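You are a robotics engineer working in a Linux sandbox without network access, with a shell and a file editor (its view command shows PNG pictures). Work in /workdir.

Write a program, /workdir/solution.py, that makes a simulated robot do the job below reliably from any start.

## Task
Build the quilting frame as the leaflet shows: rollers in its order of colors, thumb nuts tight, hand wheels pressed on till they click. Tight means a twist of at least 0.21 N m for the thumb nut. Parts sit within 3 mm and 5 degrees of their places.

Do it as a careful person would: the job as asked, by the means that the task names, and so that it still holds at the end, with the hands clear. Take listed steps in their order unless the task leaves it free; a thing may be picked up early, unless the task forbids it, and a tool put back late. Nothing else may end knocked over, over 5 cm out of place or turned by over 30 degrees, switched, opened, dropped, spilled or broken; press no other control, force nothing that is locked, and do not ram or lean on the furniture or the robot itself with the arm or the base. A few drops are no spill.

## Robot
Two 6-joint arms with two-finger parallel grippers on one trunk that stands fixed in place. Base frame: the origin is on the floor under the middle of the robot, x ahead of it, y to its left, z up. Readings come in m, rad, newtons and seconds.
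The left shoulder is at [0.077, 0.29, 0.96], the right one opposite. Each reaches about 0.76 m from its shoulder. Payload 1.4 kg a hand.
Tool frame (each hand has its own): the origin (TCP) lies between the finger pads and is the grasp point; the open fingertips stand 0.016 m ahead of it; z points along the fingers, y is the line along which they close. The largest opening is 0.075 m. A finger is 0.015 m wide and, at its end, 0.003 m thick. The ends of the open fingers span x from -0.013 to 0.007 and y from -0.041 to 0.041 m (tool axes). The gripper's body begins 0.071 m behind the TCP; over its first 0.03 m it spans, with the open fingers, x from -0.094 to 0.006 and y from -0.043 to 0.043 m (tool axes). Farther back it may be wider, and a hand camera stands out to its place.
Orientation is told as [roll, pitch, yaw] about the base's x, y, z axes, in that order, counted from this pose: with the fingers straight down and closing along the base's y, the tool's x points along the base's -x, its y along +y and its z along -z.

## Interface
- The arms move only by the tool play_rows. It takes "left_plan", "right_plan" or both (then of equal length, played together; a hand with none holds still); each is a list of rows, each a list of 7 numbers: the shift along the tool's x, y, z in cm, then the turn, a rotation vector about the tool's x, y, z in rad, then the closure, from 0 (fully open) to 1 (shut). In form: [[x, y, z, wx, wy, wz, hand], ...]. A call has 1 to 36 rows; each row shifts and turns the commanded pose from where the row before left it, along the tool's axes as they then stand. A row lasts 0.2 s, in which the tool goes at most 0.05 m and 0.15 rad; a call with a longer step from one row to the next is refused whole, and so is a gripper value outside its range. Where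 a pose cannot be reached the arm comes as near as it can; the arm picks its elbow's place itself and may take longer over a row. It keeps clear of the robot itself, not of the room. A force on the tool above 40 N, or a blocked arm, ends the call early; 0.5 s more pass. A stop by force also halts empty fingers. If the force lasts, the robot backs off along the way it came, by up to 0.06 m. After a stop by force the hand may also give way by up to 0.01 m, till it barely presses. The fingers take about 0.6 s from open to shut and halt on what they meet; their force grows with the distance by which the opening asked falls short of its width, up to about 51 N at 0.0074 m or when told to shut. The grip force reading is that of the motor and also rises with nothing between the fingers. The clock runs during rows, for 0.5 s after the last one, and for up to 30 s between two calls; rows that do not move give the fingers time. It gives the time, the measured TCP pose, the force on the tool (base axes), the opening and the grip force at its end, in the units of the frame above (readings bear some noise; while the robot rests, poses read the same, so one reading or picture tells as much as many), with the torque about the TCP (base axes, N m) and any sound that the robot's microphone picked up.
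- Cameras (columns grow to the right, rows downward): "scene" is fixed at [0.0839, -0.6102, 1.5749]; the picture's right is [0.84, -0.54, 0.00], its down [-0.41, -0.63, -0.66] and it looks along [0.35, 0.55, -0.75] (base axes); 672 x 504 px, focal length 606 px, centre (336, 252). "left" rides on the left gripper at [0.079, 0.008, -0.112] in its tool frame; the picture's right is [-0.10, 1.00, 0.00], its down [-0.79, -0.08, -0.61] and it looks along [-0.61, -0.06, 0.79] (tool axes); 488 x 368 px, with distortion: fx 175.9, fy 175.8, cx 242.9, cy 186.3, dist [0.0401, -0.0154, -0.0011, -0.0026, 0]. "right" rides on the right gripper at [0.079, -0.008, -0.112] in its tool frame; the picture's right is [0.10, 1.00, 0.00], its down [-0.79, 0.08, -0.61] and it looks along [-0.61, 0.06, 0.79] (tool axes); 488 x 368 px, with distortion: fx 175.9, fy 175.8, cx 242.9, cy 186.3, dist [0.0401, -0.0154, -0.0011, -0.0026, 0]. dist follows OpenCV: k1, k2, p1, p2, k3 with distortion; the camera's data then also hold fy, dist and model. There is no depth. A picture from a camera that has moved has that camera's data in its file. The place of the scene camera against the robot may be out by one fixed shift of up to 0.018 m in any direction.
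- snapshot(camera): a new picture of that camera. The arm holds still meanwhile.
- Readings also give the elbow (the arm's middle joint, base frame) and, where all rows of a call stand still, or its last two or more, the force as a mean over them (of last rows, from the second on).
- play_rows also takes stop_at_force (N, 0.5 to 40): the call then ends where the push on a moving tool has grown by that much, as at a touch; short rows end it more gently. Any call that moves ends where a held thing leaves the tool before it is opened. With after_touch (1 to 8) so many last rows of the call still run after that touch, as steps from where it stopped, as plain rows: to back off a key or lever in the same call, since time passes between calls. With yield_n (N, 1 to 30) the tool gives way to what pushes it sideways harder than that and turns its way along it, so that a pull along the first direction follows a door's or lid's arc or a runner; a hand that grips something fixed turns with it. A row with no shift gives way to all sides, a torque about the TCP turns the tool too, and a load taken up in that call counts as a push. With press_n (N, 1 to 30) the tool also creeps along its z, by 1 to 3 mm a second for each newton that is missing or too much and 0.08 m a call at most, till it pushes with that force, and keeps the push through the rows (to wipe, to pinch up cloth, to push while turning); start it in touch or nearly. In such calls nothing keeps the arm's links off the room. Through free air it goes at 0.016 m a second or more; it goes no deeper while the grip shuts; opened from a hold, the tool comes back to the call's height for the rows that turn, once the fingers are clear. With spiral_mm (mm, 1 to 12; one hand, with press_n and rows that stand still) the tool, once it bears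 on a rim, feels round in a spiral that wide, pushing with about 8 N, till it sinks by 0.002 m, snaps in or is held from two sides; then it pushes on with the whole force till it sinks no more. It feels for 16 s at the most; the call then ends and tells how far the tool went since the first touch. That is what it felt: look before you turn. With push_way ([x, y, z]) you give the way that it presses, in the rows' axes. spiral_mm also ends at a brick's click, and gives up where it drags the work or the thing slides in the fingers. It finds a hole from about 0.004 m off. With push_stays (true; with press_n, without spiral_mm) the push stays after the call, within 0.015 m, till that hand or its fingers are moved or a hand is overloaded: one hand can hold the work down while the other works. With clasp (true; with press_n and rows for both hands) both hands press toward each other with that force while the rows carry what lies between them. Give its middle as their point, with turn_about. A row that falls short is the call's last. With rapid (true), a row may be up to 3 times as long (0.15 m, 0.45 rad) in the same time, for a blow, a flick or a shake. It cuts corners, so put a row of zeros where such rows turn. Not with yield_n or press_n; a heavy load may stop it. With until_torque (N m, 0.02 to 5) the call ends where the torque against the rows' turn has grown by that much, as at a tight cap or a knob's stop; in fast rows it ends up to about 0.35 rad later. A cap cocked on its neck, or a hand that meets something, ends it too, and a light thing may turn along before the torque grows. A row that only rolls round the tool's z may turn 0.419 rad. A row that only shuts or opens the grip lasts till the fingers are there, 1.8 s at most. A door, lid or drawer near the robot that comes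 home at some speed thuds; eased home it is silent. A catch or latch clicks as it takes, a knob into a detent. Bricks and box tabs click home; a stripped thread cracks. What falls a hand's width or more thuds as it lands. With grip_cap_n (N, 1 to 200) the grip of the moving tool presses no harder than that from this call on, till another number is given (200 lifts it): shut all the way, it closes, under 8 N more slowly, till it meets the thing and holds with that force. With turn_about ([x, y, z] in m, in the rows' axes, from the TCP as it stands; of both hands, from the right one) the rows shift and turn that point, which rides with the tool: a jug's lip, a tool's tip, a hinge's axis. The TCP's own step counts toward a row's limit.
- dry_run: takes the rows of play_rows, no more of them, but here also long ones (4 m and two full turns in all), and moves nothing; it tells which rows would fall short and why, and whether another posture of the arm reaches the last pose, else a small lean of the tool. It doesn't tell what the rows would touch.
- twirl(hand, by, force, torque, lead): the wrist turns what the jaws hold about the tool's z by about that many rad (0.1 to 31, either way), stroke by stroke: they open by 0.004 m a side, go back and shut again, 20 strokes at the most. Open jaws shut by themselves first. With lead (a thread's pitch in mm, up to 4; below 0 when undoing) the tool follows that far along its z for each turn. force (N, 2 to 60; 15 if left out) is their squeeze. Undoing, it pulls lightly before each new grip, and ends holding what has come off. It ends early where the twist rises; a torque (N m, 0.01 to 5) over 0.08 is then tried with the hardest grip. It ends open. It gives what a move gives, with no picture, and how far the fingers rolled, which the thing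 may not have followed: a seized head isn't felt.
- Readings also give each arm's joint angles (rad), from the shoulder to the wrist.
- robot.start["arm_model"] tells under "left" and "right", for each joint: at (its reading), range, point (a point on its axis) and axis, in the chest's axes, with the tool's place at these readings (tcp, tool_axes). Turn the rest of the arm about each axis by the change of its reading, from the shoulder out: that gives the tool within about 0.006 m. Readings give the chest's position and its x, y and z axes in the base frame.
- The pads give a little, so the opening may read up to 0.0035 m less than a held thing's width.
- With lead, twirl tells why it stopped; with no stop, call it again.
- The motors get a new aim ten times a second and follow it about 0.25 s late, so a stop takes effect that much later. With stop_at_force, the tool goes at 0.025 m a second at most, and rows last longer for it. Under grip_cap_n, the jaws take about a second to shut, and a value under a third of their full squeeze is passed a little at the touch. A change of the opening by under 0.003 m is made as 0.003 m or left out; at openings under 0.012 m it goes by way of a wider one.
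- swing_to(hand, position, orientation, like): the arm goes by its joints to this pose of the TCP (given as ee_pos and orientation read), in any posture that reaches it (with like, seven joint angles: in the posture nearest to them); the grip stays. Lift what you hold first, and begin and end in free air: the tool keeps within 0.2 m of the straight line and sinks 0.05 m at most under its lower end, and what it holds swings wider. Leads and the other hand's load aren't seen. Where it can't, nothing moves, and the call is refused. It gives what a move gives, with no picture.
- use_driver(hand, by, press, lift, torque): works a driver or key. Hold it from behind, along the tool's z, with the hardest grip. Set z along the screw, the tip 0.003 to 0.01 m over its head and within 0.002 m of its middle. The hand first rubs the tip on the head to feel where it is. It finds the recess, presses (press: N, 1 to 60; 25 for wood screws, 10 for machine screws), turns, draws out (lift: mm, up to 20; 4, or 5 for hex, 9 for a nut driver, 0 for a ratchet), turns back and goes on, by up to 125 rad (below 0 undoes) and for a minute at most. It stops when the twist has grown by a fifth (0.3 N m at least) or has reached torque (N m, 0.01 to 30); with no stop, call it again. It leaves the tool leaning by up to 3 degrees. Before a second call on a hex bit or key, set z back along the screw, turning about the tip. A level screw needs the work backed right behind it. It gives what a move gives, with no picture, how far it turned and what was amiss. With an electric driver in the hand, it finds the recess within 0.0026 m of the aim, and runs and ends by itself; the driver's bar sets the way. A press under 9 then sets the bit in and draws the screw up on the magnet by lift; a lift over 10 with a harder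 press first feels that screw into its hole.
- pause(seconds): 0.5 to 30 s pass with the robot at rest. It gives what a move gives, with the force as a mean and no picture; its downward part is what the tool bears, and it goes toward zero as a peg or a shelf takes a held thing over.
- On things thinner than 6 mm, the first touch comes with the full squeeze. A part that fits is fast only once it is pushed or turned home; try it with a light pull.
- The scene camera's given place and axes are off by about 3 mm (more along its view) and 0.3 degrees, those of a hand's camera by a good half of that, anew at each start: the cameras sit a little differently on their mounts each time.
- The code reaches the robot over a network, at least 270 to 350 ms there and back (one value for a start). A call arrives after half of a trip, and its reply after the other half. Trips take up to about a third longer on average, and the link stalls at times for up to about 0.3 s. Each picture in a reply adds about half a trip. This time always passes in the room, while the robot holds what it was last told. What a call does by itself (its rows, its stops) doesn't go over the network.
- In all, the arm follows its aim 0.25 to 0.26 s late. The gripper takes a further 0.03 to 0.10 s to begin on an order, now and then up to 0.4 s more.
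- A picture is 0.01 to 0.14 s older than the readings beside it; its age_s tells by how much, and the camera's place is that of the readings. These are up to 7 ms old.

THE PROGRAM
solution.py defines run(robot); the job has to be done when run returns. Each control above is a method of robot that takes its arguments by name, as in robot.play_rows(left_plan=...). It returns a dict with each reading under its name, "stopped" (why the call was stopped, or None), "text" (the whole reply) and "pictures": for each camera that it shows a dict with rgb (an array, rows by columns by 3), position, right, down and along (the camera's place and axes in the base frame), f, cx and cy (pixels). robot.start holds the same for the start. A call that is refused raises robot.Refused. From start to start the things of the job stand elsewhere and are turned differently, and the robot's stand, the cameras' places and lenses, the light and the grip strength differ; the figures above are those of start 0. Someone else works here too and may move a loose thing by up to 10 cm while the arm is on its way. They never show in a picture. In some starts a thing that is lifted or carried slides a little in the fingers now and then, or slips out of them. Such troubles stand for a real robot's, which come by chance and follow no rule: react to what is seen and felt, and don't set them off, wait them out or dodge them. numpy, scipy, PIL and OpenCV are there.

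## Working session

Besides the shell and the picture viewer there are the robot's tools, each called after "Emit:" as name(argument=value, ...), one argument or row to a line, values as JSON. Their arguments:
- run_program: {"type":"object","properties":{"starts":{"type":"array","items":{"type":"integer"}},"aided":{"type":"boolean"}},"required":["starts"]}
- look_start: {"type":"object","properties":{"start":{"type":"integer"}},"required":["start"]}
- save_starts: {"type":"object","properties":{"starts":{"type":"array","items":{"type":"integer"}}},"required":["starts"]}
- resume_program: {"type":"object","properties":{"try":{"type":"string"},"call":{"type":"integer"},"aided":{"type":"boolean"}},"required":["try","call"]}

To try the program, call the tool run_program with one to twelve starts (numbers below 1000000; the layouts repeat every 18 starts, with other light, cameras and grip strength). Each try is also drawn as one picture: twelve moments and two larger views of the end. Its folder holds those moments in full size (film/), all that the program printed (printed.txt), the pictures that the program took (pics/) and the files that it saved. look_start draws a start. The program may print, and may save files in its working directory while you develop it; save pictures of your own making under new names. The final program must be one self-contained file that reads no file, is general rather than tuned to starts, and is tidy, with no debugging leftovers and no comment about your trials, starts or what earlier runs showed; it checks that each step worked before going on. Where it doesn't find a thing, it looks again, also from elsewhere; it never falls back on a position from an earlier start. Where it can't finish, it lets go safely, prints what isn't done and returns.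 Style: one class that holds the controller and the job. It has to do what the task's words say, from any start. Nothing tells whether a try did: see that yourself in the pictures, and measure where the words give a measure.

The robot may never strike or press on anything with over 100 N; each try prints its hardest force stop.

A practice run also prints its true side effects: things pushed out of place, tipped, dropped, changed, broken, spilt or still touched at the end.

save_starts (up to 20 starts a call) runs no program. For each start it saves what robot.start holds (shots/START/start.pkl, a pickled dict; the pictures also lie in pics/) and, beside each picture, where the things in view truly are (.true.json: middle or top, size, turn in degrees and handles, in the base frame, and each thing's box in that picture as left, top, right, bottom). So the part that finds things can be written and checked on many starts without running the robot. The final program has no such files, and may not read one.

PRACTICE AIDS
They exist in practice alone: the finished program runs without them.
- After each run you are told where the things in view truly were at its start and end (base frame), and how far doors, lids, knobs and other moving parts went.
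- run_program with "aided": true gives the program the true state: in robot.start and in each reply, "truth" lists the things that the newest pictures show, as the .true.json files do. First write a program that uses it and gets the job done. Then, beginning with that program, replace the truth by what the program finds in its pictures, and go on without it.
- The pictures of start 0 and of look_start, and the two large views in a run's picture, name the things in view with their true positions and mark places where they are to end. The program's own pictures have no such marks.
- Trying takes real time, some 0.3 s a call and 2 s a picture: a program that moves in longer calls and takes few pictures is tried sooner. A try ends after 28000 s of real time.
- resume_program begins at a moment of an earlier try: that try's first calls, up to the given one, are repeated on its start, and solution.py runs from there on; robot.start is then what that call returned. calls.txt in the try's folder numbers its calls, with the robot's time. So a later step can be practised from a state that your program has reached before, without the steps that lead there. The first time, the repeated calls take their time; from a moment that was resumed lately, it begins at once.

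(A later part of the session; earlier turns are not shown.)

```bash
cd /workdir && cat dev/sall.sh && (dev/sall.sh v/sall2.txt > /dev/null 2>&1 &) ; cat src/f_motion.py src/i_job.py
```

```text
#!/bin/bash
# sall.sh out : survey regression over all recorded surveys
cd /workdir; export OMP_NUM_THREADS=1 OPENBLAS_NUM_THREADS=1
python3 dev/q59.py $(sed -n 1~2p dev/surveys.txt) > $1.1 2>&1 &
python3 dev/q59.py $(sed -n 2~2p dev/surveys.txt) > $1.2 2>&1
wait; cat $1.1 $1.2  > $1; rm $1.1 $1.2

    # ------------------------------------------------------------ moving the arms

    def set_angles(self, arm, reading):
        angles = posture(arm.foot, reading)
        arm.play = np.clip(arm.play - (angles - arm.angles), -BACKLASH, BACKLASH)
        arm.angles = angles

    def note(self, reply):
        """Takes in the readings of a reply; after a stop or a pose out of reach, the command is near the reading."""
        self.reply, self.heard = reply, self.heard + str(reply.get("heard", ""))
        self.halt = reply["stopped"] or next((key for key in reply if "hand out of reach" in key), "")
        for arm in self.arms.values():
            reading = self.reading(arm)
            self.set_angles(arm, reading)
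            arm.opening = reply[arm.name + "_opening"]
            if self.halt:
                arm.command, arm.trips = reading, 0

    def angles_for(self, arm, T, straightest=-np.pi):
        """What the joints must read for the tool to truly stand at these poses."""
        true = posture(arm.root.T, T @ inv(arm.tool.T), straightest)
        return true - self.bend(arm, true)

    def play(self, courses, pace=0.04, still=0, **options):
        """Runs arms together through equally many postures; a course is (arm, postures) or has closures too."""
        ways = [[arm.command, *links(arm.foot, np.asarray(postures))[-1]] for arm, postures, *_ in courses]
        limits = (pace, (0.42 if options.get("rapid") else 0.14) * min(1, pace / 0.02))
        sizes = [[norm(gap(B, A).reshape(2, 3)) / limits for A, B in zip(way, way[1:])] for way in ways]
        counts = np.ceil(np.max(sizes, (0, 2))).clip(1).astype(int)
        plans = {}
        for (arm, postures, *closures), way in zip(courses, ways):
            closures = closures[0] if closures else [arm.closure] * len(postures)
            poses = np.concatenate([[way[0]]] + [between(A, B, n) for A, B, n in zip(way, way[1:], counts)])
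            steps = inv(poses[:-1]) @ poses[1:]
            turns = Rotation.from_matrix(steps[:, :3, :3]).as_rotvec()
            rows = np.c_[100 * steps[:, :3, 3], turns, np.repeat(closures, counts)].tolist()
            arm.command, arm.closure = way[-1], float(closures[-1])
            plans[arm.name + "_plan"] = rows + [[0.0] * 6 + [arm.closure]] * still
        for first in range(0, counts.sum() + still, 36):
            self.note(self.robot.play_rows(**{key: rows[first:first + 36] for key, rows in plans.items()}, **options))
            if self.halt:
                return False
        return True

    def steer(self, arm, T, learning=0.1):
        """One slow step to the pose, commanded ahead by what the joints' friction holds back.

        The sticky wrist joints are left alone where they are nearly right; the others make up for them.
        Of what the step misses, the share called learning is added to later commands.
        """
        start, point = arm.angles, self.reading(arm)[:3, 3]
        need = self.angles_for(arm, T) - start
        moves = np.array([levers(arm.foot, start, point, way) for way in np.eye(3)])
        idle = need[3:] * (np.abs(need[3:]) < 0.006)
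        need += np.r_[np.linalg.lstsq(moves[:, :3], moves[:, 3:] @ idle, 0.04)[0], -idle]
        share = np.clip(np.abs(need) / 0.004, 0, 1)
        lead = np.clip(posture(arm.foot, arm.command) - start - arm.bias, -FRICTION, FRICTION)
        lead += share * (np.sign(need) * FRICTION - lead)
        if not self.play([(arm, [start + need + lead + arm.bias])], pace=0.002, still=2):
            raise Trouble(f"the {arm.name} hand did not get through: {self.halt}")
        arm.bias = np.clip(arm.bias + learning * share * (start + need - arm.angles), -0.02, 0.02)

    def straight(self, moves, pace):
        """The courses that take each arm's tool along a straight line to its pose."""
        count = int(max(norm(gap(T, self.pose(arm.tool))[:3]) for arm, T in moves) / pace) + 1
        ways = [(arm, self.angles_for(arm, between(self.pose(arm.tool), T, count), -1.03)) for arm, T in moves]
        return [(arm, (way + arm.bias).clip(*limits(arm))) for arm, way in ways]

    def glide(self, arm, T, pace=0.02):
        self.run_free(self.straight([(arm, T)], pace), 1.2 * pace)

    def strain(self, arm, point, force, torque=0):
        """How far the joints must be commanded ahead for the hand to exert a force at a point, and a torque."""
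        return levers(arm.root.T, arm.angles + self.bend(arm, arm.angles), point, force, torque) / STIFFNESS

    def relax(self, arms):
        """Takes the strain off the arms: they are told to be where they are."""
        self.play([(arm, [arm.angles]) for arm in arms], pace=0.012, still=1)

    def set_jaws(self, openings, **options):
        """Opens or shuts each hand to its width and waits for the fingers."""
        self.play([(arm, [posture(arm.foot, arm.command)], [np.clip(1 - width / STROKE, 0, 1)])
                   for arm, width in openings], still=2, **options)

    def obstacles(self, without=(), arms=()):
        """All that a hand could meet; the frame counts at its last known place even while it is sought."""
        skipped = [*without, *(arm.held for arm in self.arms.values())]
        known = [t for t in self.things if not t.lost or t is self.base and self.stages]
        bodies = [(self.pose(t), SHAPES[t.kind]) for t in known if not any(t is s for s in skipped)]
        bodies += [(self.table.T, self.table.fence), (np.eye(4), TRUNK)]
        for arm in arms:
            joints = links(arm.root.T, arm.angles + arm.joints.T)
            bodies += [(joints[-1], PALM + LENS)] + [(joints[i], solids) for i, solids in LIMBS.items()]
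        return bodies

    def other(self, arm):
        return self.arms[ARMS[arm.name == ARMS[0]]]

    def load(self, arm):
        """The surface of what the arm holds, in the tool's frame."""
        if arm.held is None:
            return np.zeros((0, 4))
        points = apply(arm.held.T, SKINS[arm.held.kind])
        return np.c_[points, np.full(len(points), 0.008)]

    def route(self, arm, T, opening):
        """Postures from here to the pose: the plain swing of the joints, or the first detour that is free."""
        start, end = arm.angles + self.bend(arm, arm.angles), posture(arm.root.T, T @ inv(arm.tool.T))
        plain = links(arm.root.T, np.linspace(start, end, 12))[-1]
        length = norm(np.diff(plain[:, :3, 3], axis=0)).sum() + 0.2 * np.abs(end - start).max()
        count = int(length / 0.03) + 2
        plain = links(arm.root.T, np.linspace(start, end, count))[-1]
        inward = unit((arm.root.T[:3, 3] - plain[:, :3, 3]) * (1, 1, 0))
        ease = np.sin(np.linspace(0, np.pi, count))[:, None] ** 0.7
        bodies, load, best = self.obstacles(arms=[self.other(arm)]), self.load(arm), (-9, None)
        low, high = limits(arm) + arm.joints.T + [[0.02], [-0.02]]
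        for level, drawn, aside in DETOURS:
            middle = plain.copy()
            middle[:, 2, 3] = np.maximum(middle[:, 2, 3], TABLE + level)
            middle[:, :3, 3] += ease * (drawn * inward + aside * np.cross(inward, UP))
            rise, sink = (int(abs(middle[i, 2, 3] - plain[i, 2, 3]) / 0.03) + 1 for i in (0, -1))
            way = np.concatenate([[plain[0]], between(plain[0], middle[0], rise), middle[1:],
                                  between(middle[-1], plain[-1], sink)])
            way = posture(arm.root.T, way, min(start[2], end[2], -0.85)).clip(low, high)
            way = way[np.r_[True, norm(np.diff(way, axis=0)) > 1e-4]]
            fine = (np.repeat(way, 2, 0)[1:] + np.repeat(way, 2, 0)[:-1]) / 2
            free = room(arm.root.T, fine, opening, bodies, load, extra=0.008)
            gone = np.r_[0, norm(np.diff(links(arm.root.T, fine)[-1][:, :3, 3], axis=0)).cumsum()] / 0.2
            wanted = np.minimum(np.minimum(free[0] + gone, free[-1] + gone[-1] - gone) - 0.05, 1)
            merit = min(1, 1 + np.min((free - wanted) / wanted.clip(0.3)))
            best = max(best, (merit - 0.3 * (level + drawn + abs(aside)), way), key=lambda option: option[0])
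            if merit == 1:
                break
        if best[0] < 0.3:
            raise NoWay(f"the {arm.name} arm finds no free way")
        return best[1] - self.bend(arm, best[1])

    def run_free(self, courses, pace):
        """Runs courses through free air; where the arms then come to rest tells what they are commanded to."""
        rests = []
        for arm, postures, *_ in courses:
            rests.append(arm.angles)
            for angles in postures:
                rests[-1] = np.clip(rests[-1], angles - FRICTION, angles + FRICTION)
        if not self.play(courses, pace, still=3):
            raise Trouble(f"an arm did not get through: {self.halt}")
        for (arm, *_), rest in zip(courses, rests):
            arm.trips, arm.bias = arm.trips + 1, np.zeros(6)
            drift = gap(self.reading(arm), links(arm.foot, rest)[-1])
            arm.command = nudge(arm.command, drift * (1 if norm(drift[:3]) > 0.008 else max(1 / arm.trips, 0.2)))

    def travel(self, arm, T, opening=None):
        """Goes through free space to the pose, the fingers meanwhile taking the opening."""
        closure = arm.closure if opening is None else np.clip(1 - opening / STROKE, 0, 1)
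        way = self.route(arm, T, max(arm.opening, opening or 0))
        arm.way_out = 0.05 * UP
        self.run_free([(arm, way, [arm.closure] * (len(way) // 2) + [closure] * (len(way) - len(way) // 2))], 0.045)
        arm.way_out = None

    def withdraw(self, arms):
        """Draws the hands straight back out of the work, the way they came."""
        moves = [(arm, shift(*arm.way_out) @ self.pose(arm.tool)) for arm in arms if arm.way_out is not None]
        for _ in range(2):
            if any(norm(gap(T, self.pose(arm.tool))[:3]) > 0.009 for arm, T in moves):
                self.run_free(self.straight(moves, 0.015), 0.018)
        for arm in arms:
            arm.way_out = None

    def parking(self, arm):
        """The pose in which a hand is out of the way, in front of its shoulder."""
        return pointing((*arm.foot[:2, 3] + 0.22 * self.table.T[:2, X], TABLE + 0.24), heading(self.table.T), 15 * DEG)

    def park(self, arm):
        if norm(gap(self.parking(arm), self.pose(arm.tool))[:3]) > 0.03:
            self.travel(arm, self.parking(arm))

    def snap(self, arm=None):
        """A picture from an arm's camera or the fixed one, with the robot's state when it was taken."""
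        name, camera = (arm.name, arm.lens) if arm else ("scene", self.scene)
        view = make_view(self.robot.snapshot(camera=name)["pictures"][name], camera.usual)
        if arm:
            self.set_angles(arm, view.T @ inv(arm.mount))
        view.arm, view.camera = arm, camera
        view.state = [(a.angles, a.play, a.opening) for a in self.arms.values()]
        view.T, view.shares = self.pose(view.camera), None
        return view

    @contextmanager
    def as_in(self, view):
        """For a while, the arms count as standing where they stood when the picture was taken."""
        def swap(states):
            before = [(arm.angles, arm.play, arm.opening) for arm in self.arms.values()]
            for arm, state in zip(self.arms.values(), states):
                arm.angles, arm.play, arm.opening = state
            return before

        now = swap(view.state)
        try:
            yield
        finally:
            swap(now)

    def study(self, view, least=0.35):
        with self.as_in(view):
            self.forget_slack(view)
            self.absorb(view, least)
        return view

    def look(self, arm=None):
        return self.study(self.snap(arm))

    # ------------------------------------------------------------ the survey

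    def search_for(self, kind, views):
        """Looks in the pictures for the lost things of a kind, in their holder if they have one."""
        lost = [thing for thing in self.all_of(kind) if thing.lost]
        holder, extent, places = HOLDERS.get(kind, (None, None, ()))
        holders = [thing.T for thing in self.all_of(holder) if not thing.lost]
        if lost and kind == "cradle":
            self.find_cradle(lost[0], views)
        elif lost and holders:
            self.find(lost, views, [(RESTS[kind][0], (holders[0], extent))], [holders[0] @ T for T in places])
        elif lost and kind != "washer":
            self.find(lost, views, [(RESTS[kind][0], None)])

    def review(self, kind, views):
        """Seeks the things of a kind afresh, once the cameras are well known; their old places stay on offer.

        The fixed camera mistakes the leaflet's distance, so the hands' pictures alone settle that.
        """
        things = self.all_of(kind)
        places = [thing.T for thing in things if not thing.lost]
        for thing in things:
            thing.lost = True
        self.find(things, [view for view in views if view.arm or kind != "leaflet"], [(RESTS[kind][0], None)], places)

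    def survey(self):
        """Finds the table and all that is on it, and learns the robot's errors on the way."""
        for group in INVENTORY:
            for kind, count in group.items():
                for _ in range(count):
                    self.add_thing(kind, np.eye(4), SLACK)
        (self.base,), (leaflet,) = self.all_of("base"), self.all_of("leaflet")
        views = [self.snap()]
        self.find_table(views)
        for depth, yaws in SWEEPS:
            views += [self.view_of(T[:3, 3], distance=0.22) for T in self.vacancies("washer")] + self.sweep(depth, yaws)
            for group in INVENTORY:
                for kind in group:
                    self.search_for(kind, views)
                self.calibrate(views)
                self.find_table(views)
            for kind in INVENTORY[1]:
                self.review(kind, views)
            self.calibrate(views)
            if not any(thing.lost for thing in self.things):
                break
        if self.base.lost or leaflet.lost:
            raise Trouble("the base or the leaflet is not to be found")
        self.home = self.pose(self.base)
        sheet = inv(self.table.T) @ leaflet.T @ shift(-0.004, 0, 0) @ turn(Y, LEAFLET_LEAN)
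        self.table.fence[-1] = box((0, 0.1), both(LEAFLET_WIDTH / 2 + 0.01), (0, LEAFLET_LENGTH + 0.01), "unknown", sheet)
        self.table.backdrop.append(self.table.fence[-1])
        leaflet.lost = True
        self.stages = make_stages(self.read_leaflet(leaflet.T, views))

    def read_leaflet(self, T, views):
        """The rollers' colors, from the tape on, as the leaflet's view from above shows them against its paper."""
        sheet, readings = T @ turn(Y, LEAFLET_LEAN - 90 * DEG), []
        for _ in range(4):
            for view, offset in itertools.product(views, np.arange(-8, 9, 2) * MM):
                pixels = plane_pixels(view, sheet, STRIPES + offset, STRIPE_MIDDLE + np.arange(-16, 80, 2) * MM)
                tones = cv2.remap(view.tone, pixels, None, cv2.INTER_LINEAR)
                inks = np.median(tones[:, :17], 1) - np.median(tones[:, 34:], (0, 1))
                readings += [(norm(inks - [INKS[color] for color in order]).max(), order)
                             for order in itertools.permutations(COLORS)]
            self.say("LEAFLET", sorted(readings)[0], min(r for r in readings if r[1] != min(readings)[1]))  # DEV
            if min(readings)[0] < 0.25:
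                return min(readings)[1]
            views = [self.study(self.view_of(apply(T, (-0.05, STRIPE_MIDDLE, 0)), distance=0.25))]
        raise Trouble("the leaflet cannot be read")

    # ------------------------------------------------------------ drawing the frame into reach

    def loose(self, kind):
        return [thing for thing in self.all_of(kind) if not thing.lost and thing.seat is None]

    def frame_parts(self):
        return [thing for thing in self.things if thing is self.base or thing.parent is self.base]

    def stands(self):
        """The poses to which the frame can slide without touching anything or leaving the table."""
        now = self.pose(self.base)
        rim = skin(SHAPES["base"][:1], 0.012)
        rim = rim[np.any(np.abs(rim[:, :2]) > (0.11, 0.122), 1)] + (0, 0, 0.01)
        bodies = [(shift(0, 0, 0.01) @ T, solids) for T, solids in self.obstacles(self.frame_parts())]
        least = min(0.012, clearance(apply(now, rim), bodies).min() - MM)
        middle = apply(inv(self.table.T), self.home[:3, 3])
        for x, y, yaw in itertools.product(np.arange(-0.09, 0.01, 0.015), (0.02, 0, -0.02, -0.04, -0.07, -0.1),
                                           (26, 18, 9, 0, -9, -18, -24)):
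            T = self.table.T @ shift(*(middle + (x, y, 0))) @ turn(Z, yaw * DEG)
            points = apply(between(now, T, 7), rim)
            inside = apply(inv(self.table.T), points[-1])[:, 0].min() > self.table.near
            if inside and clearance(points.reshape(-1, 3), bodies).min() > least:
                yield T

    def takings(self, fittings, without=()):
        """For each loose part that these fittings need, the merit of each arm's grasps on it."""
        return [(t.kind, np.array([self.rate(arm, t.kind, self.pose(t), bodies=self.obstacles([t, *without])).max(1)
                                   for arm in self.arms.values()]))
                for kind in dict.fromkeys(fitting.kind for fitting in fittings) for t in self.loose(kind)]

    def ease(self, fittings, stand, takings, bodies=None):
        """How easily the fittings get their parts, each the handiest one left, with the frame at this stand."""
        merits, takings = [], list(takings)
        for f in fittings:
            goal, rise = stand @ f.goal, stand[:3, :3] @ f.rise
            giving = [self.rate(arm, f.kind, goal, rise, RELEASE_GAP, bodies).max(1) for arm in self.arms.values()]
            ways = [np.max(np.minimum(np.maximum(taking, 0.4 * (kind == "wheel")), giving) - 0.5 * GRASPS[kind].cost)
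                    if kind == f.kind else -9 for kind, taking in takings]
            merits.append(max(ways + [-1]))
            if merits[-1] > -1:
                takings.pop(np.argmax(ways))
            if f.kind == "nut":
                turning = 2 * self.plan_strokes(stand @ f.seat, bodies).merit
                merits[-1] = turning if f.thing else min(3 * merits[-1], turning)
            if f.kind == "wheel":
                merits[-1] = min(merits[-1], self.plan_backing(self.arms["left"], stand, f, bodies)[0])
            bodies = bodies and bodies + [(stand @ f.seat, SHAPES[f.kind])]
        return (2 * min(merits) + np.mean(merits)) / 3

    def best_stand(self, fittings, favored):
        """Where the frame should stand for these fittings; the likeliest stands are rated again with all that is near."""
        takings, now, best = self.takings(fittings, self.frame_parts()), self.base.T, (-9, favored)
        tolls = [(0, favored)] + [(0.1 + norm(gap(T, favored) * (1, 1, 1, 0, 0, 0.2)), T) for T in self.stands()]
        hopes = [(self.ease(fittings, T, takings) - toll, toll, T) for toll, T in tolls]
        for hope, toll, T in sorted(hopes, key=lambda option: -option[0])[:60]:
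            if hope > best[0] + 0.02:
                self.base.T = T
                merit = self.ease(fittings, T, self.takings(fittings), self.obstacles()) - toll
                best = max(best, (merit, T), key=lambda option: option[0])
        self.base.T = now
        self.options = [best]  # DEV
        return best[1]

    def plan_slide(self, goal):
        """The parts and grasps by which to slide the frame: a hand on each side, or else one on the side that goes farther."""
        now = self.pose(self.base)
        sides = [max((t for t in self.all_of("cheek", "rail") if t.seat is not None and side * t.T[1, 3] > 0),
                     key=lambda t: t.T[2, 3]) for side in (1, -1)]
        farther = max(sides, key=lambda part: norm(gap(goal @ part.T, now @ part.T)[:3]))
        for holds in (zip(sides, self.arms.values()), [(farther, *self.arms.values())]):
            plans = [(part, self.plan_carry(part.kind, now @ part.T, goal @ part.T, HOVER * UP, self.obstacles([part]), arms, True))
                     for part, *arms in holds]
            if all(plan.merit > 0.2 for _, plan in plans):
                return plans
        return []

    def slide_frame(self, goal):
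        """Takes the frame by its sides and slides it to the goal; the soft arms are led on by what they lag.

        The hands bear down meanwhile, and draw the rails apart, so that neither rides up on a roller.
        """
        plans = self.plan_slide(goal)
        if not plans or travel_of(goal, self.pose(self.base)) < 0.015:
            return
        arms = [plan.arm for _, plan in plans]
        if len(arms) == 1:
            self.park(self.other(arms[0]))
        for part, plan in plans:
            self.reach_for(part, plan)
        self.set_jaws([(arm, 0) for arm in arms])
        start = now = self.pose(self.base)
        holds = [inv(now) @ self.pose(arm.tool) for arm in arms]
        aim, strains = goal, []
        for (part, plan), hold in zip(plans, holds):
            move, outward = gap(goal @ hold, now @ hold)[:3], now[:3, Y] * np.sign(part.T[1, 3])
            force = 5 * move / max(norm(move), 0.02) + 3 * outward * (part.kind == "rail" and len(arms) == 2) - 4 * UP
            strains.append(self.strain(plan.arm, (now @ hold)[:3, 3], force))
        for _ in range(2):
            way = between(start, aim, int(travel_of(aim, start) / 0.008) + 1)
            courses = [(arm, self.angles_for(arm, way @ hold) + strain) for arm, hold, strain in zip(arms, holds, strains)]
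            if not self.play(courses, 0.012, 2):
                break
            lag = np.mean([gap(goal, self.pose(arm.tool) @ inv(hold)) for arm, hold in zip(arms, holds)], 0)
            start, aim = aim, nudge(aim, 0.8 * lag * (1, 1, 0, 0, 0, 1))
        self.relax(arms)
        moved = np.mean([gap(self.pose(arm.tool) @ inv(hold), now) for arm, hold in zip(arms, holds)], 0)
        self.attach(self.base, None, spread(3, 1.5) * RESTING, nudge(now, moved * (1, 1, 0, 0, 0, 1)))
        self.set_jaws([(arm, 0.02 + 2 * GRASP_GAP) for arm in arms])
        self.withdraw(arms)
        for arm in arms:
            self.check_frame(self.look(arm))
```

```bash
cd /workdir && cat src/h_handling.py
```

```text
    # ------------------------------------------------------------ choosing grasps

    def judge(self, arm, tools, rise, opening=0, bodies=None):
        """The merit, up to 1, of tool poses that are reached from the rise.

        Poses like one that has failed count less, and a level push should spare the wrist.
        """
        angles, above = (self.angles_for(arm, poses) for poses in (tools, shift(*rise) @ tools))
        headroom = (apply(tools, HAND_CORNERS)[..., Z].min(-1) - TABLE) / 0.007
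        offsets = apply(tools, [(0, 0, 0), HAND])[..., :2] - self.parking(self.other(arm))[:2, 3]
        apart = (norm(offsets) - (0.135, 0.15)).min(-1) / 0.05
        merit = np.min([comfort(arm, angles), comfort(arm, above), headroom, apart], 0).clip(max=1)
        good = merit > 0.15
        if bodies and good.any():
            free = room(arm.root.T, posture(arm.root.T, tools[good]), np.broadcast_to(opening, good.shape)[good], bodies)
            merit[good] = np.minimum(merit[good], free / 0.7)
        for T in arm.flops:
            alike = np.sum(tools[..., :3, :3] * T[:3, :3], (-1, -2)) > 1 + 2 * np.cos(18 * DEG)
            merit[good & alike & (norm(tools[..., :3, 3] - T[:3, 3]) < 0.02)] *= 0.6
        strain = levers(arm.root.T, angles, tools[..., :3, 3], unit(np.array(rise)) * (1, 1, 0))[..., 3:]
        askew = tools[..., :3, Y] @ unit(np.array(rise))
        return merit - 0.02 * (angles[..., 4] ** 2 + angles[..., 5] ** 2) - 4 * np.abs(strain).max(-1) - 0.2 * askew ** 2

    def rate(self, arm, kind, T, rise=HOVER * UP, spare=GRASP_GAP, bodies=None, tables=GRASPS):
        """The merit of each grasp on each twin of a thing at this pose; under a washer, the fingers must miss its rib."""
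        table = tables[kind]
        tools = T @ TWINS[kind] @ table.pose[:, None]
        merit = self.judge(arm, tools, rise, jaws_for(table, spare)[:, None], bodies and bodies + [(T, SHAPES[kind])])
        if bodies and kind == "washer" and T[2, 3] < TABLE + 2 * RIB_TOP:
            merit = np.minimum(merit, self.judge(arm, tools, rise, table.width[:, None], bodies))
        return merit

    def plan_carry(self, kind, start, goal, rise, bodies, arms, free=False, tables=GRASPS):
        """The arm and grasp that best take a thing from one pose to another, where there may be nothing in the way."""
        plans = []
        for arm in arms:
            taking = self.rate(arm, kind, start, bodies=bodies, tables=tables)
            if taking.max() > 0.15:
                giving = self.rate(arm, kind, goal, rise, RELEASE_GAP, None if free else bodies, tables)
                merit = np.minimum(taking.max(1), giving.max(1))
                i = np.argmax(merit - tables[kind].cost + 0.2 * (taking.max(1) + giving.max(1)) - (merit < 0.15))
                plans.append(Bag(arm=arm, merit=merit[i], grasp=tables[kind][i],
                                 start=TWINS[kind][taking[i].argmax()], goal=TWINS[kind][giving[i].argmax()]))
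        return max(plans, key=lambda plan: plan.merit - 100 * plan.grasp.sink, default=Bag(merit=-1))

    def vacancies(self, kind, without=None):
        """The places in the holder of washers or rollers where none is known to lie; a roller fits either way round."""
        family = COLORS if kind in COLORS else (kind,)
        name, _, places = HOLDERS.get("white" if kind in COLORS else kind, (None, None, ()))
        taken = [self.pose(thing)[:3, 3] for k in family for thing in self.loose(k) if thing is not without]
        places = [holder.T @ T @ turn(Z, yaw) for holder in self.all_of(name) if not holder.lost
                  for T in places for yaw in (0, np.pi)[:1 + (kind in COLORS)]]
        return [T for T in places if all(norm(T[:3, 3] - point) > 0.035 for point in taken)]

    def free_places(self, thing, drops):
        """Pairs of poses, clear of all else, in which the thing could be let go and come to rest, and a toll for each.

        They lie on the table, in the thing's holder, where it has lain before and, for a cheek, on the base's board.
        """
        kind, places = thing.kind, [(self.pose(thing), self.pose(thing), 9)]
        lifted = [(shift(0, 0, 0.03) @ T, solids) for T, solids in self.obstacles([thing])]
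        floors = [self.table.T @ shift(self.table.near + x, y, 0)
                  for x, y in itertools.product((0.045, 0.09, 0.14, 0.2), np.arange(-0.36, 0.37, 0.06))]
        if kind == "cheek":
            floors += [self.pose(self.base) @ shift(x, y, BOARD_TOP) for x, y in ((0, 0), (0, 0.04), (0, -0.04), (-0.04, 0))]
        for rolls in [(0, 0)] + drops:
            drop, rest = (resting(SHAPES[kind], roll) for roll in rolls)
            yaws = [0] if kind in ROUND and not rolls[0] else np.arange(0, 360, 45) * DEG
            for T in (floor @ turn(Z, yaw) for floor in floors for yaw in yaws):
                points = apply(T @ rest, SKINS[kind][::3]) + (0.055 if T[2, 3] > TABLE + BOARD_TOP / 2 else 0.03) * UP
                on_table = apply(inv(self.table.T), points)[:, 0].min() > self.table.near + 0.015
                if on_table and clearance(points, lifted).min() > 0.022:
                    places.append((T @ drop, T @ rest, 0.1 * (rolls[0] != rolls[1] or kind in ("washer", *COLORS))))
        places += [(T, T, 0) for T in self.vacancies(kind, thing)]
        places += [(T, T, 0) for T in thing.haunts if self.could_rest(kind, T, [thing])]
        return map(np.array, zip(*places))

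    def plan_stopover(self, thing, goal, rise):
        """The first move of the best way to the goal over the table: for a new grasp, the other hand or to set it upright.

        The places are first rated as if nothing stood near them, and in full only as they come to look best.
        """
        kind, bodies, start = thing.kind, self.obstacles([thing]), self.pose(thing)
        fallen = kind in DROPS and start[2, 2] < 0.9
        tables = ALL_GRASPS if fallen else GRASPS
        drops, rests, tolls = self.free_places(thing, DROPS[kind] if fallen else [])

        def merits(T, *more, bodies=None):
            return np.array([self.rate(arm, kind, T, *more, bodies=bodies, tables=tables).max(1) - 0.5 * tables[kind].cost
                             for arm in self.arms.values()], np.float32)

        def shared(a, b):
            return np.minimum(a, b).max((-1, -2))

        leaving, arriving = merits(start, bodies=bodies), merits(goal, rise, RELEASE_GAP, bodies=bodies)
        arriving[:, len(GRASPS[kind]):] = -1
        giving, taking = np.array([merits(T) for T in drops]), np.array([merits(T) for T in rests])
        hops, checked = np.array([shared(row, giving) for row in taking]), set()
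        while True:
            first, value, choices = shared(leaving, giving) - tolls, shared(taking, arriving), []
            for _ in range(3):
                onward = 0.8 * np.minimum(hops - tolls, value)
                choices.append(np.where(onward.max(1) > value, onward.argmax(1), np.arange(len(value))))
                value = np.maximum(value, onward.max(1))
            merit = np.minimum(first, value)
            way = [np.argmax(merit + 0.1 * (first + value) - 0.1 * norm((rests - start)[:, :3, 3]) - (merit < 0.1))]
            for choice in choices[::-1]:
                way.append(choice[way[-1]])
            if checked.issuperset(way) or merit[way[0]] < 0.1:
                plan = self.plan_carry(kind, start, drops[way[0]], HOVER * UP, bodies, self.arms.values(), tables=tables)
                return Bag(thing=thing, plan=plan, drop=drops[way[0]], rest=rests[way[0]], merit=min(merit[way[0]], plan.merit))
            for i in set(way) - checked:
                giving[i], taking[i] = merits(drops[i], HOVER * UP, RELEASE_GAP, bodies=bodies), merits(rests[i], bodies=bodies)
                hops[i], hops[:, i] = shared(taking[i], giving), shared(taking, giving[i])
                checked.add(i)

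    # ------------------------------------------------------------ taking and setting down

    @staticmethod
    @contextmanager
    def trying(arm, tool):
        """Notes the tool's pose among the arm's failed ones if a mishap comes of going there."""
        arm.flops.append(tool)
        yield
        arm.flops.pop()

    def sight(self, arm, thing):
        """Makes sure that the thing still lies where the hand is about to take it."""
        before = self.pose(thing)
        self.loosen(thing, spread(2.5, 1.5) * RESTING * (thing.seat is None))
        self.look(arm)
        if thing.shown > 5 and thing.match < 0.3 and thing.seat is None:
            thing.lost = True
            raise Trouble(f"the {thing.kind} is no longer in its place")
        if norm(gap(self.pose(thing), before)[:3]) > 0.008 and thing.seat is None:
            raise Trouble(f"the {thing.kind} has moved")

    def reach_for(self, thing, plan, hover=HOVER):
        """Brings the open fingers round the thing as planned."""
        arm, way = plan.arm, along_pads(self.pose(thing) @ plan.start @ plan.grasp.pose, UP)

        def target(height):
            return shift(*way * height / way[Z]) @ self.pose(thing) @ plan.start @ plan.grasp.pose

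        arm.grasp = plan.grasp
        self.travel(arm, target(hover), jaws_for(plan.grasp, GRASP_GAP))
        self.sight(arm, thing)
        top = apply(self.pose(thing), SKINS[thing.kind])[:, 2].max()
        above = max(top + 0.004 - apply(target(0), FINGER_SKINS[1][:, :3])[:, 2].min(), 0.006)
        arm.way_out = hover * way
        self.glide(arm, target(above + 0.008))
        self.steer(arm, target(above))
        self.sight(arm, thing)
        for height in (0.5 * above, -plan.grasp.sink):
            self.steer(arm, target(height))
        if gap(self.pose(arm.tool), target(0))[Z] > 0.006:
            raise Trouble(f"the fingers do not get down beside the {thing.kind}")
        if plan.grasp.sink:
            bearing = self.strain(arm, self.pose(thing)[:3, 3], -2 * UP)
            self.play([(arm, [posture(arm.foot, arm.command) + bearing])], pace=0.002, still=2)

    @staticmethod
    def grips(arm):
        return abs(arm.opening - arm.grasp.width + 0.0015) < 0.003

    def take(self, thing, plan):
        """Grips the thing as planned and lifts it, off the studs or its journal if it is on the frame."""
        arm = plan.arm
        self.park(self.other(arm))
        with self.trying(arm, self.pose(thing) @ plan.start @ plan.grasp.pose):
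            self.reach_for(thing, plan)
            self.set_jaws([(arm, 0)])
            if not self.grips(arm):
                thing.lost = True
                raise Trouble(f"the fingers shut to {arm.opening:.4f} m on the {thing.kind}")
        if thing.parent is None:
            thing.haunts.append(thing.T)
        arm.way_out = max(HOVER, (STUD_TOP + 0.02 - thing.T[2, 3]) * (thing.parent is self.base)) * UP
        if thing.kind == "wheel" and self.seat_near(thing, 0.02):
            arm.way_out = self.pose(self.base)[:3, :3] @ RIGHT * 0.04
        held = inv(self.pose(arm.tool)) @ self.pose(thing) @ plan.start
        self.attach(thing, arm.tool, spread((0.8, 0.2, 0.8), 1), self.pose(arm.tool) @ self.squared(held, plan.grasp.pose))
        arm.held, thing.seat = thing, None
        self.withdraw([arm])
        self.look_at_held(arm)

    @staticmethod
    def squared(held, grasp):
        """A thing's pose in the tool's frame once the pads have left it only its offset along them from the grasp."""
        offset = held @ grasp
        return shift(*offset[:3, 3] * (1, 0, 1)) @ turn(Y, np.arctan2(offset[0, 2], offset[2, 2])) @ inv(grasp)

    def look_at_held(self, arm, slide=1, far=False):
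        """Looks at what the hand holds, allowing that it has slid along the pads: a little, or even far if that fits better."""
        thing = arm.held
        if not self.grips(arm):
            raise Trouble(f"the {thing.kind} has slipped from the fingers")
        views = [self.snap(arm)] + ([self.snap()] if far and thing.kind not in ROUND else [])
        most = min(5, 0.25 * SIZES[thing.kind] / MM)
        near, wide = slide * spread((1, 0.05, 1), (0.1, 1.5, 0.1)), spread((most, 0.3, most), (0.3, 6, 0.3))
        (poses, cov), trials = self.remember(), []
        for sigma, order in [(near, views)] + [(wide, views), (wide, views[::-1])] * far:
            self.restore(poses, cov.copy())
            self.loosen(thing, sigma)
            merit = 0
            for view in order:
                self.study(view)
                merit += (thing.match - 0.5) * thing.shown + (sigma is near) * (2 + 0.04 * thing.shown)
            trials.append((merit, self.remember()))
        self.restore(*max(trials, key=lambda trial: trial[0])[1])
        if far: self.say("HELD", thing.kind, [(round(m, 1), (gap(st[0][self.nodes.index(thing) if 0 else [n is thing for n in self.nodes].index(True)], poses[[n is thing for n in self.nodes].index(True)]) * U).round(1)) for m, st in trials])  # DEV
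        return self.study(views[0]) if far else views[0]

    def tool_for(self, arm, T):
        """The tool's pose that brings what it holds to T."""
        return T @ inv(arm.held.T)

    def release(self, arm, parent=None, T=None):
        thing = arm.held
        self.attach(thing, parent, spread(1.5, 1.5) * RESTING, T)
        arm.held, arm.way_out = None, 0.05 * along_pads(self.pose(arm.tool), arm.way_out)
        self.set_jaws([(arm, jaws_for(arm.grasp, RELEASE_GAP))])
        self.withdraw([arm])

    def set_down(self, arm, drop, rest):
        """Lets what the hand holds go on the table in the one pose, and sees it come to rest in the other."""
        thing = arm.held
        self.travel(arm, shift(0, 0, 0.03) @ self.tool_for(arm, drop))
        self.look_at_held(arm, far=True)
        arm.way_out = HOVER * UP
        for height in (0.012, 0.004, -0.001):
            self.steer(arm, shift(0, 0, height) @ self.tool_for(arm, drop))
        self.release(arm, None, shift(*gap(self.pose(thing), drop)[:2], 0) @ rest)
        for holder in self.all_of("strip", "cradle"):
            self.loosen(holder, ROUGH[holder.kind] * RESTING * (norm(gap(holder.T, rest)[:3]) < SIZES[holder.kind]))
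        self.sight(arm, thing)

    # ------------------------------------------------------------ parts that no hand can take

    def handiness(self, thing, T):
        """How well the better hand could take the thing at this pose."""
        bodies, cost = self.obstacles([thing]), ALL_GRASPS[thing.kind].cost
        return max(np.max(self.rate(arm, thing.kind, T, bodies=bodies, tables=ALL_GRASPS).max(1) - 0.5 * cost)
                   for arm in self.arms.values())

    def plan_drag(self, thing):
        """The best way to draw a thing toward an arm, with the shut fingers hooked over its far edge or else on its top."""
        T, bodies, plans = self.pose(thing), self.obstacles([thing]), []
        points = apply(T, SKINS[thing.kind])
        top = np.r_[(points.min(0) + points.max(0))[:2] / 2, points[:, 2].max()]
        lifted = [(shift(0, 0, 0.03) @ B, solids) for B, solids in bodies]
        least = min(0.005, clearance(points + 0.03 * UP, lifted).min() - MM)
        for arm, veer, length in itertools.product(self.arms.values(), (0, -15, 15, -35, 35), (0.02, 0.04, 0.08, 0.13)):
            facing = shift(*top) @ turn(Z, np.arctan2(*(top - arm.foot[:3, 3])[1::-1]) + veer * DEG)
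            move = -length * facing[:3, X]
            path = np.vstack([points + part * move for part in np.linspace(0.1, 1, 9)])
            ahead, aside, _ = apply(inv(self.table.T), [top, top + move]).T
            inside = ahead[1] > self.table.near + 0.04 and abs(aside[1]) < max(0.4, abs(aside[0]))
            if not inside or clearance(path + 0.03 * UP, lifted).min() < least:
                continue
            ahead, aside, _ = apply(inv(facing), points).T
            for beyond in (0.007, 0.002, -0.004):
                tools = facing @ shift(ahead[np.abs(aside) < 0.008].max() + beyond, 0, 0) @ HOOKS
                merit = np.minimum(*(self.judge(arm, shift(*way) @ tools, LOW_HOVER * UP, 0, bodies) for way in (0 * move, move)))
                best = np.argmax(merit.clip(max=0.5) - 0.5 * tools[:, 2, 2])
                if merit[best] > 0.2:
                    gain = min(self.handiness(thing, shift(*move) @ T), 0.8) + 0.1 * merit[best] + 10 * beyond - length
                    plans.append(Bag(arm=arm, tool=shift(*-T[:3, 3]) @ tools[best], way=unit(move), merit=gain,
                                     stroke=0.019 + beyond))
                    break
        return max(plans, key=lambda plan: plan.merit, default=Bag(merit=-1))

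    def pull(self, thing, plan):
        """Draws the thing by one stroke, which is too short for the fingers to slide over it and tip it."""
        def hook(height):
            return shift(*self.pose(thing)[:3, 3] + height * UP) @ plan.tool

        arm = plan.arm
        self.park(self.other(arm))
        self.travel(arm, hook(LOW_HOVER), 0)
        arm.seen_at = arm.angles
        self.loosen(arm.tool, 6 * SLACK)
        self.sight(arm, thing)
        arm.way_out = LOW_HOVER * UP
        self.glide(arm, hook(0.018))
        for height in (0.01, 0.003, -0.002):
            self.steer(arm, hook(height))
        course, touch = between(hook(-0.002), shift(*plan.stroke * plan.way) @ hook(-0.002), 6), self.pose(arm.tool)
        ahead = arm.bias + self.strain(arm, self.pose(thing)[:3, 3], -2 * UP)
        self.play([(arm, self.angles_for(arm, course) + ahead)], pace=0.004, still=2)
        moved = 0.7 * gap(self.pose(arm.tool), touch)[:3] @ plan.way
        self.attach(thing, None, ROUGH[thing.kind] * RESTING, shift(*moved * plan.way) @ self.pose(thing))
        self.relax([arm])
        arm.way_out = LOW_HOVER * UP - 0.005 * plan.way
        self.withdraw([arm])
        self.look(arm)

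    def drag(self, thing):
        """Draws a thing that lies on the bare table to where it is handier, if there is such a place; tells whether it did."""
        for strokes in range(12):
            plan, raised = self.plan_drag(thing), apply(self.pose(thing), SKINS[thing.kind])[:, 2].min() > TABLE + 0.006
            if raised or plan.merit < max(self.handiness(thing, self.pose(thing)), 0.1) + 0.2:
                break
            self.pull(thing, plan)
        return strokes > 0
```

```bash
cd /workdir && sed -n 1,260p src/j_fit.py
```

```text
    # ------------------------------------------------------------ fitting parts

    def fetch(self, fitting):
        """Takes the handiest part for the fitting, by way of the table if no grasp serves both there and here."""
        for _ in range(6):
            base, things = self.pose(self.base), self.loose(fitting.kind)
            things = [thing for thing in things if thing.parent is self.base] or things
            goal, rise = base @ fitting.goal, base[:3, :3] @ fitting.rise
            if not things:
                raise Trouble(f"no {fitting.kind} is to be found")
            plans = [self.plan_carry(t.kind, self.pose(t), goal, rise, self.obstacles([t]), self.arms.values())
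                     for t in things]
            plan, thing = max(zip(plans, things), key=lambda pair: pair[0].merit)
            if plan.merit < 0.3:
                stop = max((self.plan_stopover(t, goal, rise) for t in things), key=lambda stop: stop.merit)
                if stop.merit > (plan.merit + 0.1 if plan.merit > 0.15 else 0.1):
                    self.take(stop.thing, stop.plan)
                    self.set_down(stop.plan.arm, stop.drop @ stop.plan.goal, stop.rest @ stop.plan.goal)
                    continue
            if plan.merit > 0.15:
                self.take(thing, plan)
                return plan
            if not any(self.drag(t) for t in things):
                break
        raise Trouble(f"the {fitting.kind} lies where no hand can take it")

    def seat_near(self, thing, within):
        """The open fitting, if any, whose part would sit within this distance of the thing, and that part's pose."""
        reach = 0.8 * SIZES[thing.kind] * (thing.kind not in ROUND)
        probes = [(-reach, 0, 0), (reach, 0, 0), (0, 0, 0.015 * (thing.kind not in COLORS))]
        actual = apply(inv(self.pose(self.base)) @ self.pose(thing), probes)
        for fitting in itertools.chain(*self.stages):
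            for rest in fitting.rest @ TWINS[fitting.kind]:
                if fitting.kind == thing.kind and not fitting.thing and norm(apply(rest, probes) - actual).max() < within:
                    return fitting, rest
        return None

    def out_of_seat(self, thing, fitting, pose):
        """How far the farther end of a part stands back from this pose on its way in."""
        ends = np.outer((-1, 1), (SIZES[thing.kind] * 0.8 * (SIZES[thing.kind] > 0.05), 0, 0))
        actual = inv(self.pose(self.base)) @ self.pose(thing)
        return np.max((apply(actual, ends) - apply(pose, ends)) @ fitting.way)

    def check_frame(self, view):
        """Makes sure that the frame is where it is believed to be; in doubt the fixed camera has the last word."""
        def evidence():
            return sum((part.match - 0.3) * part.shown for part in self.frame_parts() if not part.lost)

        if evidence() < -6:
            for part in self.frame_parts():
                self.loosen(part, (spread(8, 3) if part is self.base else spread(0.8, 0.2)) * RESTING)
            self.study(view)
        if evidence() < -6:
            self.look()
            self.say("FRAME DOUBT", evidence())  # DEV
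            self.base.lost = evidence() < 15
        if self.base.lost:
            raise Trouble("the frame is no longer in its place")

    def feel_in(self, arm, way):
        """Lets the held part feel its way onto a stud or a journal whose tip it bears on."""
        push = self.reading(arm)[:3, :3].T @ -way
        self.note(self.robot.play_rows(**{arm.name + "_plan": [[0] * 6 + [1]] * 3}, press_n=4, spiral_mm=6,
                                       push_way=push.tolist()))
        arm.command, arm.trips, arm.bias = self.reading(arm), 0, np.zeros(6)
        self.look_at_held(arm)

    def follows(self, thing, fitting, pose):
        """Whether the held part has come as far as this pose on its way in, and not gone by beside it."""
        offset = gap(inv(self.pose(self.base)) @ self.pose(thing), pose)[:3]
        beside = thing.kind in ROUND and norm(np.cross(offset, fitting.way)) > 0.005
        return not beside and self.out_of_seat(thing, fitting, pose) < (0.003 if thing.kind == "wheel" else 0.0055)

    def insert(self, arm, fitting, twin):
        """Lines the held part up and leads it along its steps; where it catches, feels for the way in or aims aside.

        The camera judges the distance along the pads worst, so the aim is varied along them first.
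        """
        thing, miss = arm.held, np.eye(4)

        def target(pose):
            return self.tool_for(arm, self.pose(self.base) @ miss @ pose @ twin)

        self.travel(arm, target(fitting.approach[0]))
        for along, across in MISSES if thing.kind == "washer" else MISSES[:5]:
            self.check_frame(self.look_at_held(arm, 1.5, far=True))
            ahead = unit(np.cross(fitting.way, (inv(self.pose(self.base)) @ self.pose(arm.tool))[:3, Y]))
            miss = shift(*(along * ahead + across * np.cross(fitting.way, ahead)) * (2.4 if thing.kind in ROUND else 1.2) * MM)
            way = self.pose(self.base)[:3, :3] @ fitting.way
            arm.way_out = way * (fitting.entry + 0.035)
            for pose in fitting.approach[1:]:
                self.steer(arm, target(pose), learning=0.4)
            self.look_at_held(arm, 0.3)
            self.steer(arm, target(fitting.steps[0]), learning=0.4)
            for _ in range(4):
                self.steer(arm, target(fitting.steps[1]), learning=0.4)
                if norm(np.cross(gap(self.pose(arm.tool), target(fitting.steps[1]))[:3], way)) < 0.6 * MM:
                    break
            for i, pose in enumerate(fitting.steps[2:], 2):
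                self.steer(arm, target(pose))
                if i in (4, len(fitting.steps) - 1):
                    self.look_at_held(arm, 0.5)
                if not self.follows(thing, fitting, pose @ twin):
                    break
            else:
                return
            print(f"The {thing.kind} catches on its way in.")
            if thing.kind in ("nut", "wheel"):
                self.feel_in(arm, way)
                if self.follows(thing, fitting, fitting.steps[-1] @ twin):
                    return
            self.glide(arm, target(fitting.approach[0]), pace=0.008)
        raise Trouble(f"the {thing.kind} does not go in")

    def close_up(self, fitting):
        """Pushes the cheek under a rail's seat inward, and with it the rollers, whose ends would be in the rail's way."""
        cheek = min(self.all_of("cheek"), key=lambda thing: norm(gap(thing.T, fitting.seat)[:3]))
        T = self.pose(cheek)
        plan = self.plan_carry("cheek", T, T, HOVER * UP, self.obstacles([cheek]), self.arms.values(), free=True)
        if plan.merit < 0.2:
            return
        arm, inward = plan.arm, unit(gap(self.pose(self.base), T)[:3] * (1, 1, 0))
        self.park(self.other(arm))
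        self.reach_for(cheek, plan)
        self.set_jaws([(arm, 0)])
        push = self.strain(arm, self.pose(arm.tool)[:3, 3], 4.5 * inward)
        self.play([(arm, [arm.angles + push])], pace=0.004, still=2)
        self.relax([arm])
        self.set_jaws([(arm, jaws_for(plan.grasp, GRASP_GAP))])
        self.withdraw([arm])
        self.loosen(self.base, spread(2, 0.7) * RESTING)
        self.check_frame(self.look(arm))

    def put(self, fitting):
        """Fetches a part, puts it in its place and checks that it sits there."""
        if fitting.kind == "rail":
            self.close_up(fitting)
        plan = self.fetch(fitting)
        arm, thing = plan.arm, plan.arm.held
        with self.trying(arm, self.tool_for(arm, self.pose(self.base) @ fitting.goal @ plan.goal)):
            (self.press_wheel if fitting.kind == "wheel" else self.insert)(arm, fitting, plan.goal)
        self.release(arm, self.base, self.pose(self.base) @ fitting.rest @ plan.goal)
        self.confirm(arm, thing, fitting, fitting.rest @ plan.goal)

    def confirm(self, arm, thing, fitting, rest):
        """Makes sure that the part sits in its place, by a second look from elsewhere if the first leaves doubt."""
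        for attempt in range(3):
            self.attach(thing, self.base, spread(1.5, 1.5), self.pose(self.base) @ rest)
            view = self.snap(arm) if arm and not attempt else self.view_of(self.pose(thing)[:3, 3], distance=0.22)
            there = self.painted(self.study(view), thing) + thing.match > 0.8
            self.seated = self.out_of_seat(thing, fitting, rest), thing.match, thing.shown, self.painted(view, thing)  # DEV
            if there and self.out_of_seat(thing, fitting, rest) < 0.003:
                self.attach(thing, self.base, spread(0.6, 0.3) * RESTING, self.pose(self.base) @ rest)
                thing.seat, thing.left, fitting.thing = fitting.seat, THREAD, thing
                return
        thing.lost = not there
        raise Trouble(f"the {thing.kind} does not sit in its place")

    # ------------------------------------------------------------ thumb nuts

    def plan_strokes(self, seat, bodies=None):
        """The arm and grasp that turn a nut best, and the angles at which a stroke begins and ends."""
        plans = []
        for arm in self.arms.values():
            merits = self.rate(arm, "nut", seat, LOW_HOVER * UP, TURNING_GAP, bodies)
            for merit, grasp in zip(merits, GRASPS["nut"]):
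                length, first = longest_run(merit > 0.55)
                plans.append(Bag(arm=arm, grasp=grasp, merit=min(length / 18, 1) * (1 - 2 * grasp.cost),
                                 begin=(first + length - 1) * 10 * DEG, end=first * 10 * DEG))
        return max(plans, key=lambda plan: plan.merit)

    def swing(self, nut, plan, first, last, drag=(0, 0, 0), **options):
        """Turns the hand about the nut from one angle to another, and meanwhile shifts it by the drag."""
        count = int(abs(last - first) / 0.13) + 1
        axis = self.pose(self.base) @ shift(*nut.T[:3, 3])
        tools = between(axis, shift(*drag) @ axis, count) @ turn(Z, np.linspace(first, last, count + 1)[1:]) @ plan.grasp.pose
        self.play([(plan.arm, self.angles_for(plan.arm, tools) + plan.arm.bias)], still=1, **options)

    def stroke(self, nut, plan, drag):
        """Grips the nut, turns it as far as the hand or the nut will go and lets go; gives the angle and if it stalled."""
        arm = plan.arm
        self.set_jaws([(arm, 0)])
        if not self.grips(arm):
            raise Trouble("the fingers miss a nut")
        held = inv(self.pose(arm.tool)) @ self.pose(nut)
        ahead = nut.left - (plan.begin - plan.end) / (2 * np.pi) * PITCH
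        self.swing(nut, plan, plan.begin, plan.end, drag - MM * UP, pace=0.04 if ahead > 0.4 * PITCH else 0.01,
                   until_torque=1.7 * TIGHT)
        stalled = "torque" in self.halt
        moved = gap(self.pose(arm.tool) @ held, self.pose(nut))  # DEV
        turned = (0.5 - heading(inv(self.pose(nut)) @ self.pose(arm.tool) @ held)) % (2 * np.pi) - 0.5
        nut.left -= turned / (2 * np.pi) * PITCH
        nut.T[2, 3] = nut.seat[2, 3] + max(nut.left, 0)
        self.loosen(self.base, spread(2, 0.7) * RESTING)
        self.say("  stroke turned %.2f left %.2f" % (turned, nut.left * 1e3), stalled, self.reply[arm.name + "_wrist_torque"], "drag", drag * 1e3, "moved", moved[:3] * 1e3)  # DEV
        self.set_jaws([(arm, jaws_for(plan.grasp, TURNING_GAP))])
        return turned, stalled

    def run_down(self, nut):
        """Turns the nut till it twice withstands well over the twist that is asked; false if the frame has strayed first.

        The loose frame creeps under the strokes, so each is aimed afresh and draws it back toward where it stood.
        """
        plan = self.plan_strokes(self.pose(self.base) @ nut.seat, self.obstacles([nut]))
        if plan.begin - plan.end < 35 * DEG:
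            raise Trouble("no hand has room to turn a nut")
        plan.start = turn(Z, plan.begin - heading(nut.T))
        arm, stalls = plan.arm, 0
        self.park(self.other(arm))
        self.reach_for(nut, plan, LOW_HOVER)
        stand, anchor, pull = self.pose(self.base), self.pose(nut)[:3, 3], np.zeros(3)
        while nut.left > -THREAD:
            crept = (self.pose(nut)[:3, 3] - anchor) * (1, 1, 0)
            pull = np.clip(pull - 0.25 * crept, -0.003, 0.003)
            turned, stalled = self.stroke(nut, plan, np.clip(pull - 0.5 * crept, -0.005, 0.005))
            stalls = stalls + 1 if stalled and turned < 0.7 else int(stalled)
            if stalls == 2 or not stalls and travel_of(self.pose(self.base), stand) > 0.019:
                break
            self.swing(nut, plan, plan.begin - turned, plan.begin)
            self.check_frame(self.look(arm))
            start = self.pose(nut) @ plan.start @ plan.grasp.pose
            self.steer(arm, start)
            if norm(gap(self.pose(arm.tool), start)[:3]) > 0.007:
                self.withdraw([arm])
                self.reach_for(nut, plan, LOW_HOVER)
        self.withdraw([arm])
        self.check_frame(self.look(arm))
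        if nut.left <= -THREAD or stalls == 2 and nut.left > 2 * PITCH:
            raise Trouble("a nut does not go down its thread")
        return stalls == 2

    def tighten(self, nut):
        stand, nut.left = self.pose(self.base), max(nut.left, 0)
        while not self.run_down(nut):
            self.slide_frame(stand)

    # ------------------------------------------------------------ hand wheels

    def plan_backing(self, arm, base, fitting, bodies):
        """The best merit and pose on the frame for shut fingers that bear on a roller's end, across from its wheel."""
        end = shift(fitting.seat[0, 3], SHORT_END, AXLE_HEIGHT) @ turn(X, -90 * DEG)
        poses = (end @ TWINS["wheel"] @ BACKING[:, None]).reshape(-1, 4, 4)
        merit = self.judge(arm, base @ shift(0, 0.008, 0) @ poses, base[:3, :3] @ RIGHT * -0.03, 0, bodies)
        return merit.max(), poses[merit.argmax()]

    def back_roller(self, arm, fitting):
        """Sets the hand against the roller as a backing, if it gets there; gives its pose on the frame."""
        base = self.pose(self.base)
        merit, pose = self.plan_backing(arm, base, fitting, self.obstacles())
        if merit < 0.15:
            return None
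        self.travel(arm, base @ shift(0, 0.03, 0) @ pose, 0)
        arm.way_out = base[:3, :3] @ RIGHT * -0.03
        for out in (0.012, 0.005, 0.002):
            self.check_frame(self.look(arm))
            self.steer(arm, self.pose(self.base) @ shift(0, out, 0) @ pose)
        return pose

    def press_wheel(self, arm, fitting, twin):
```

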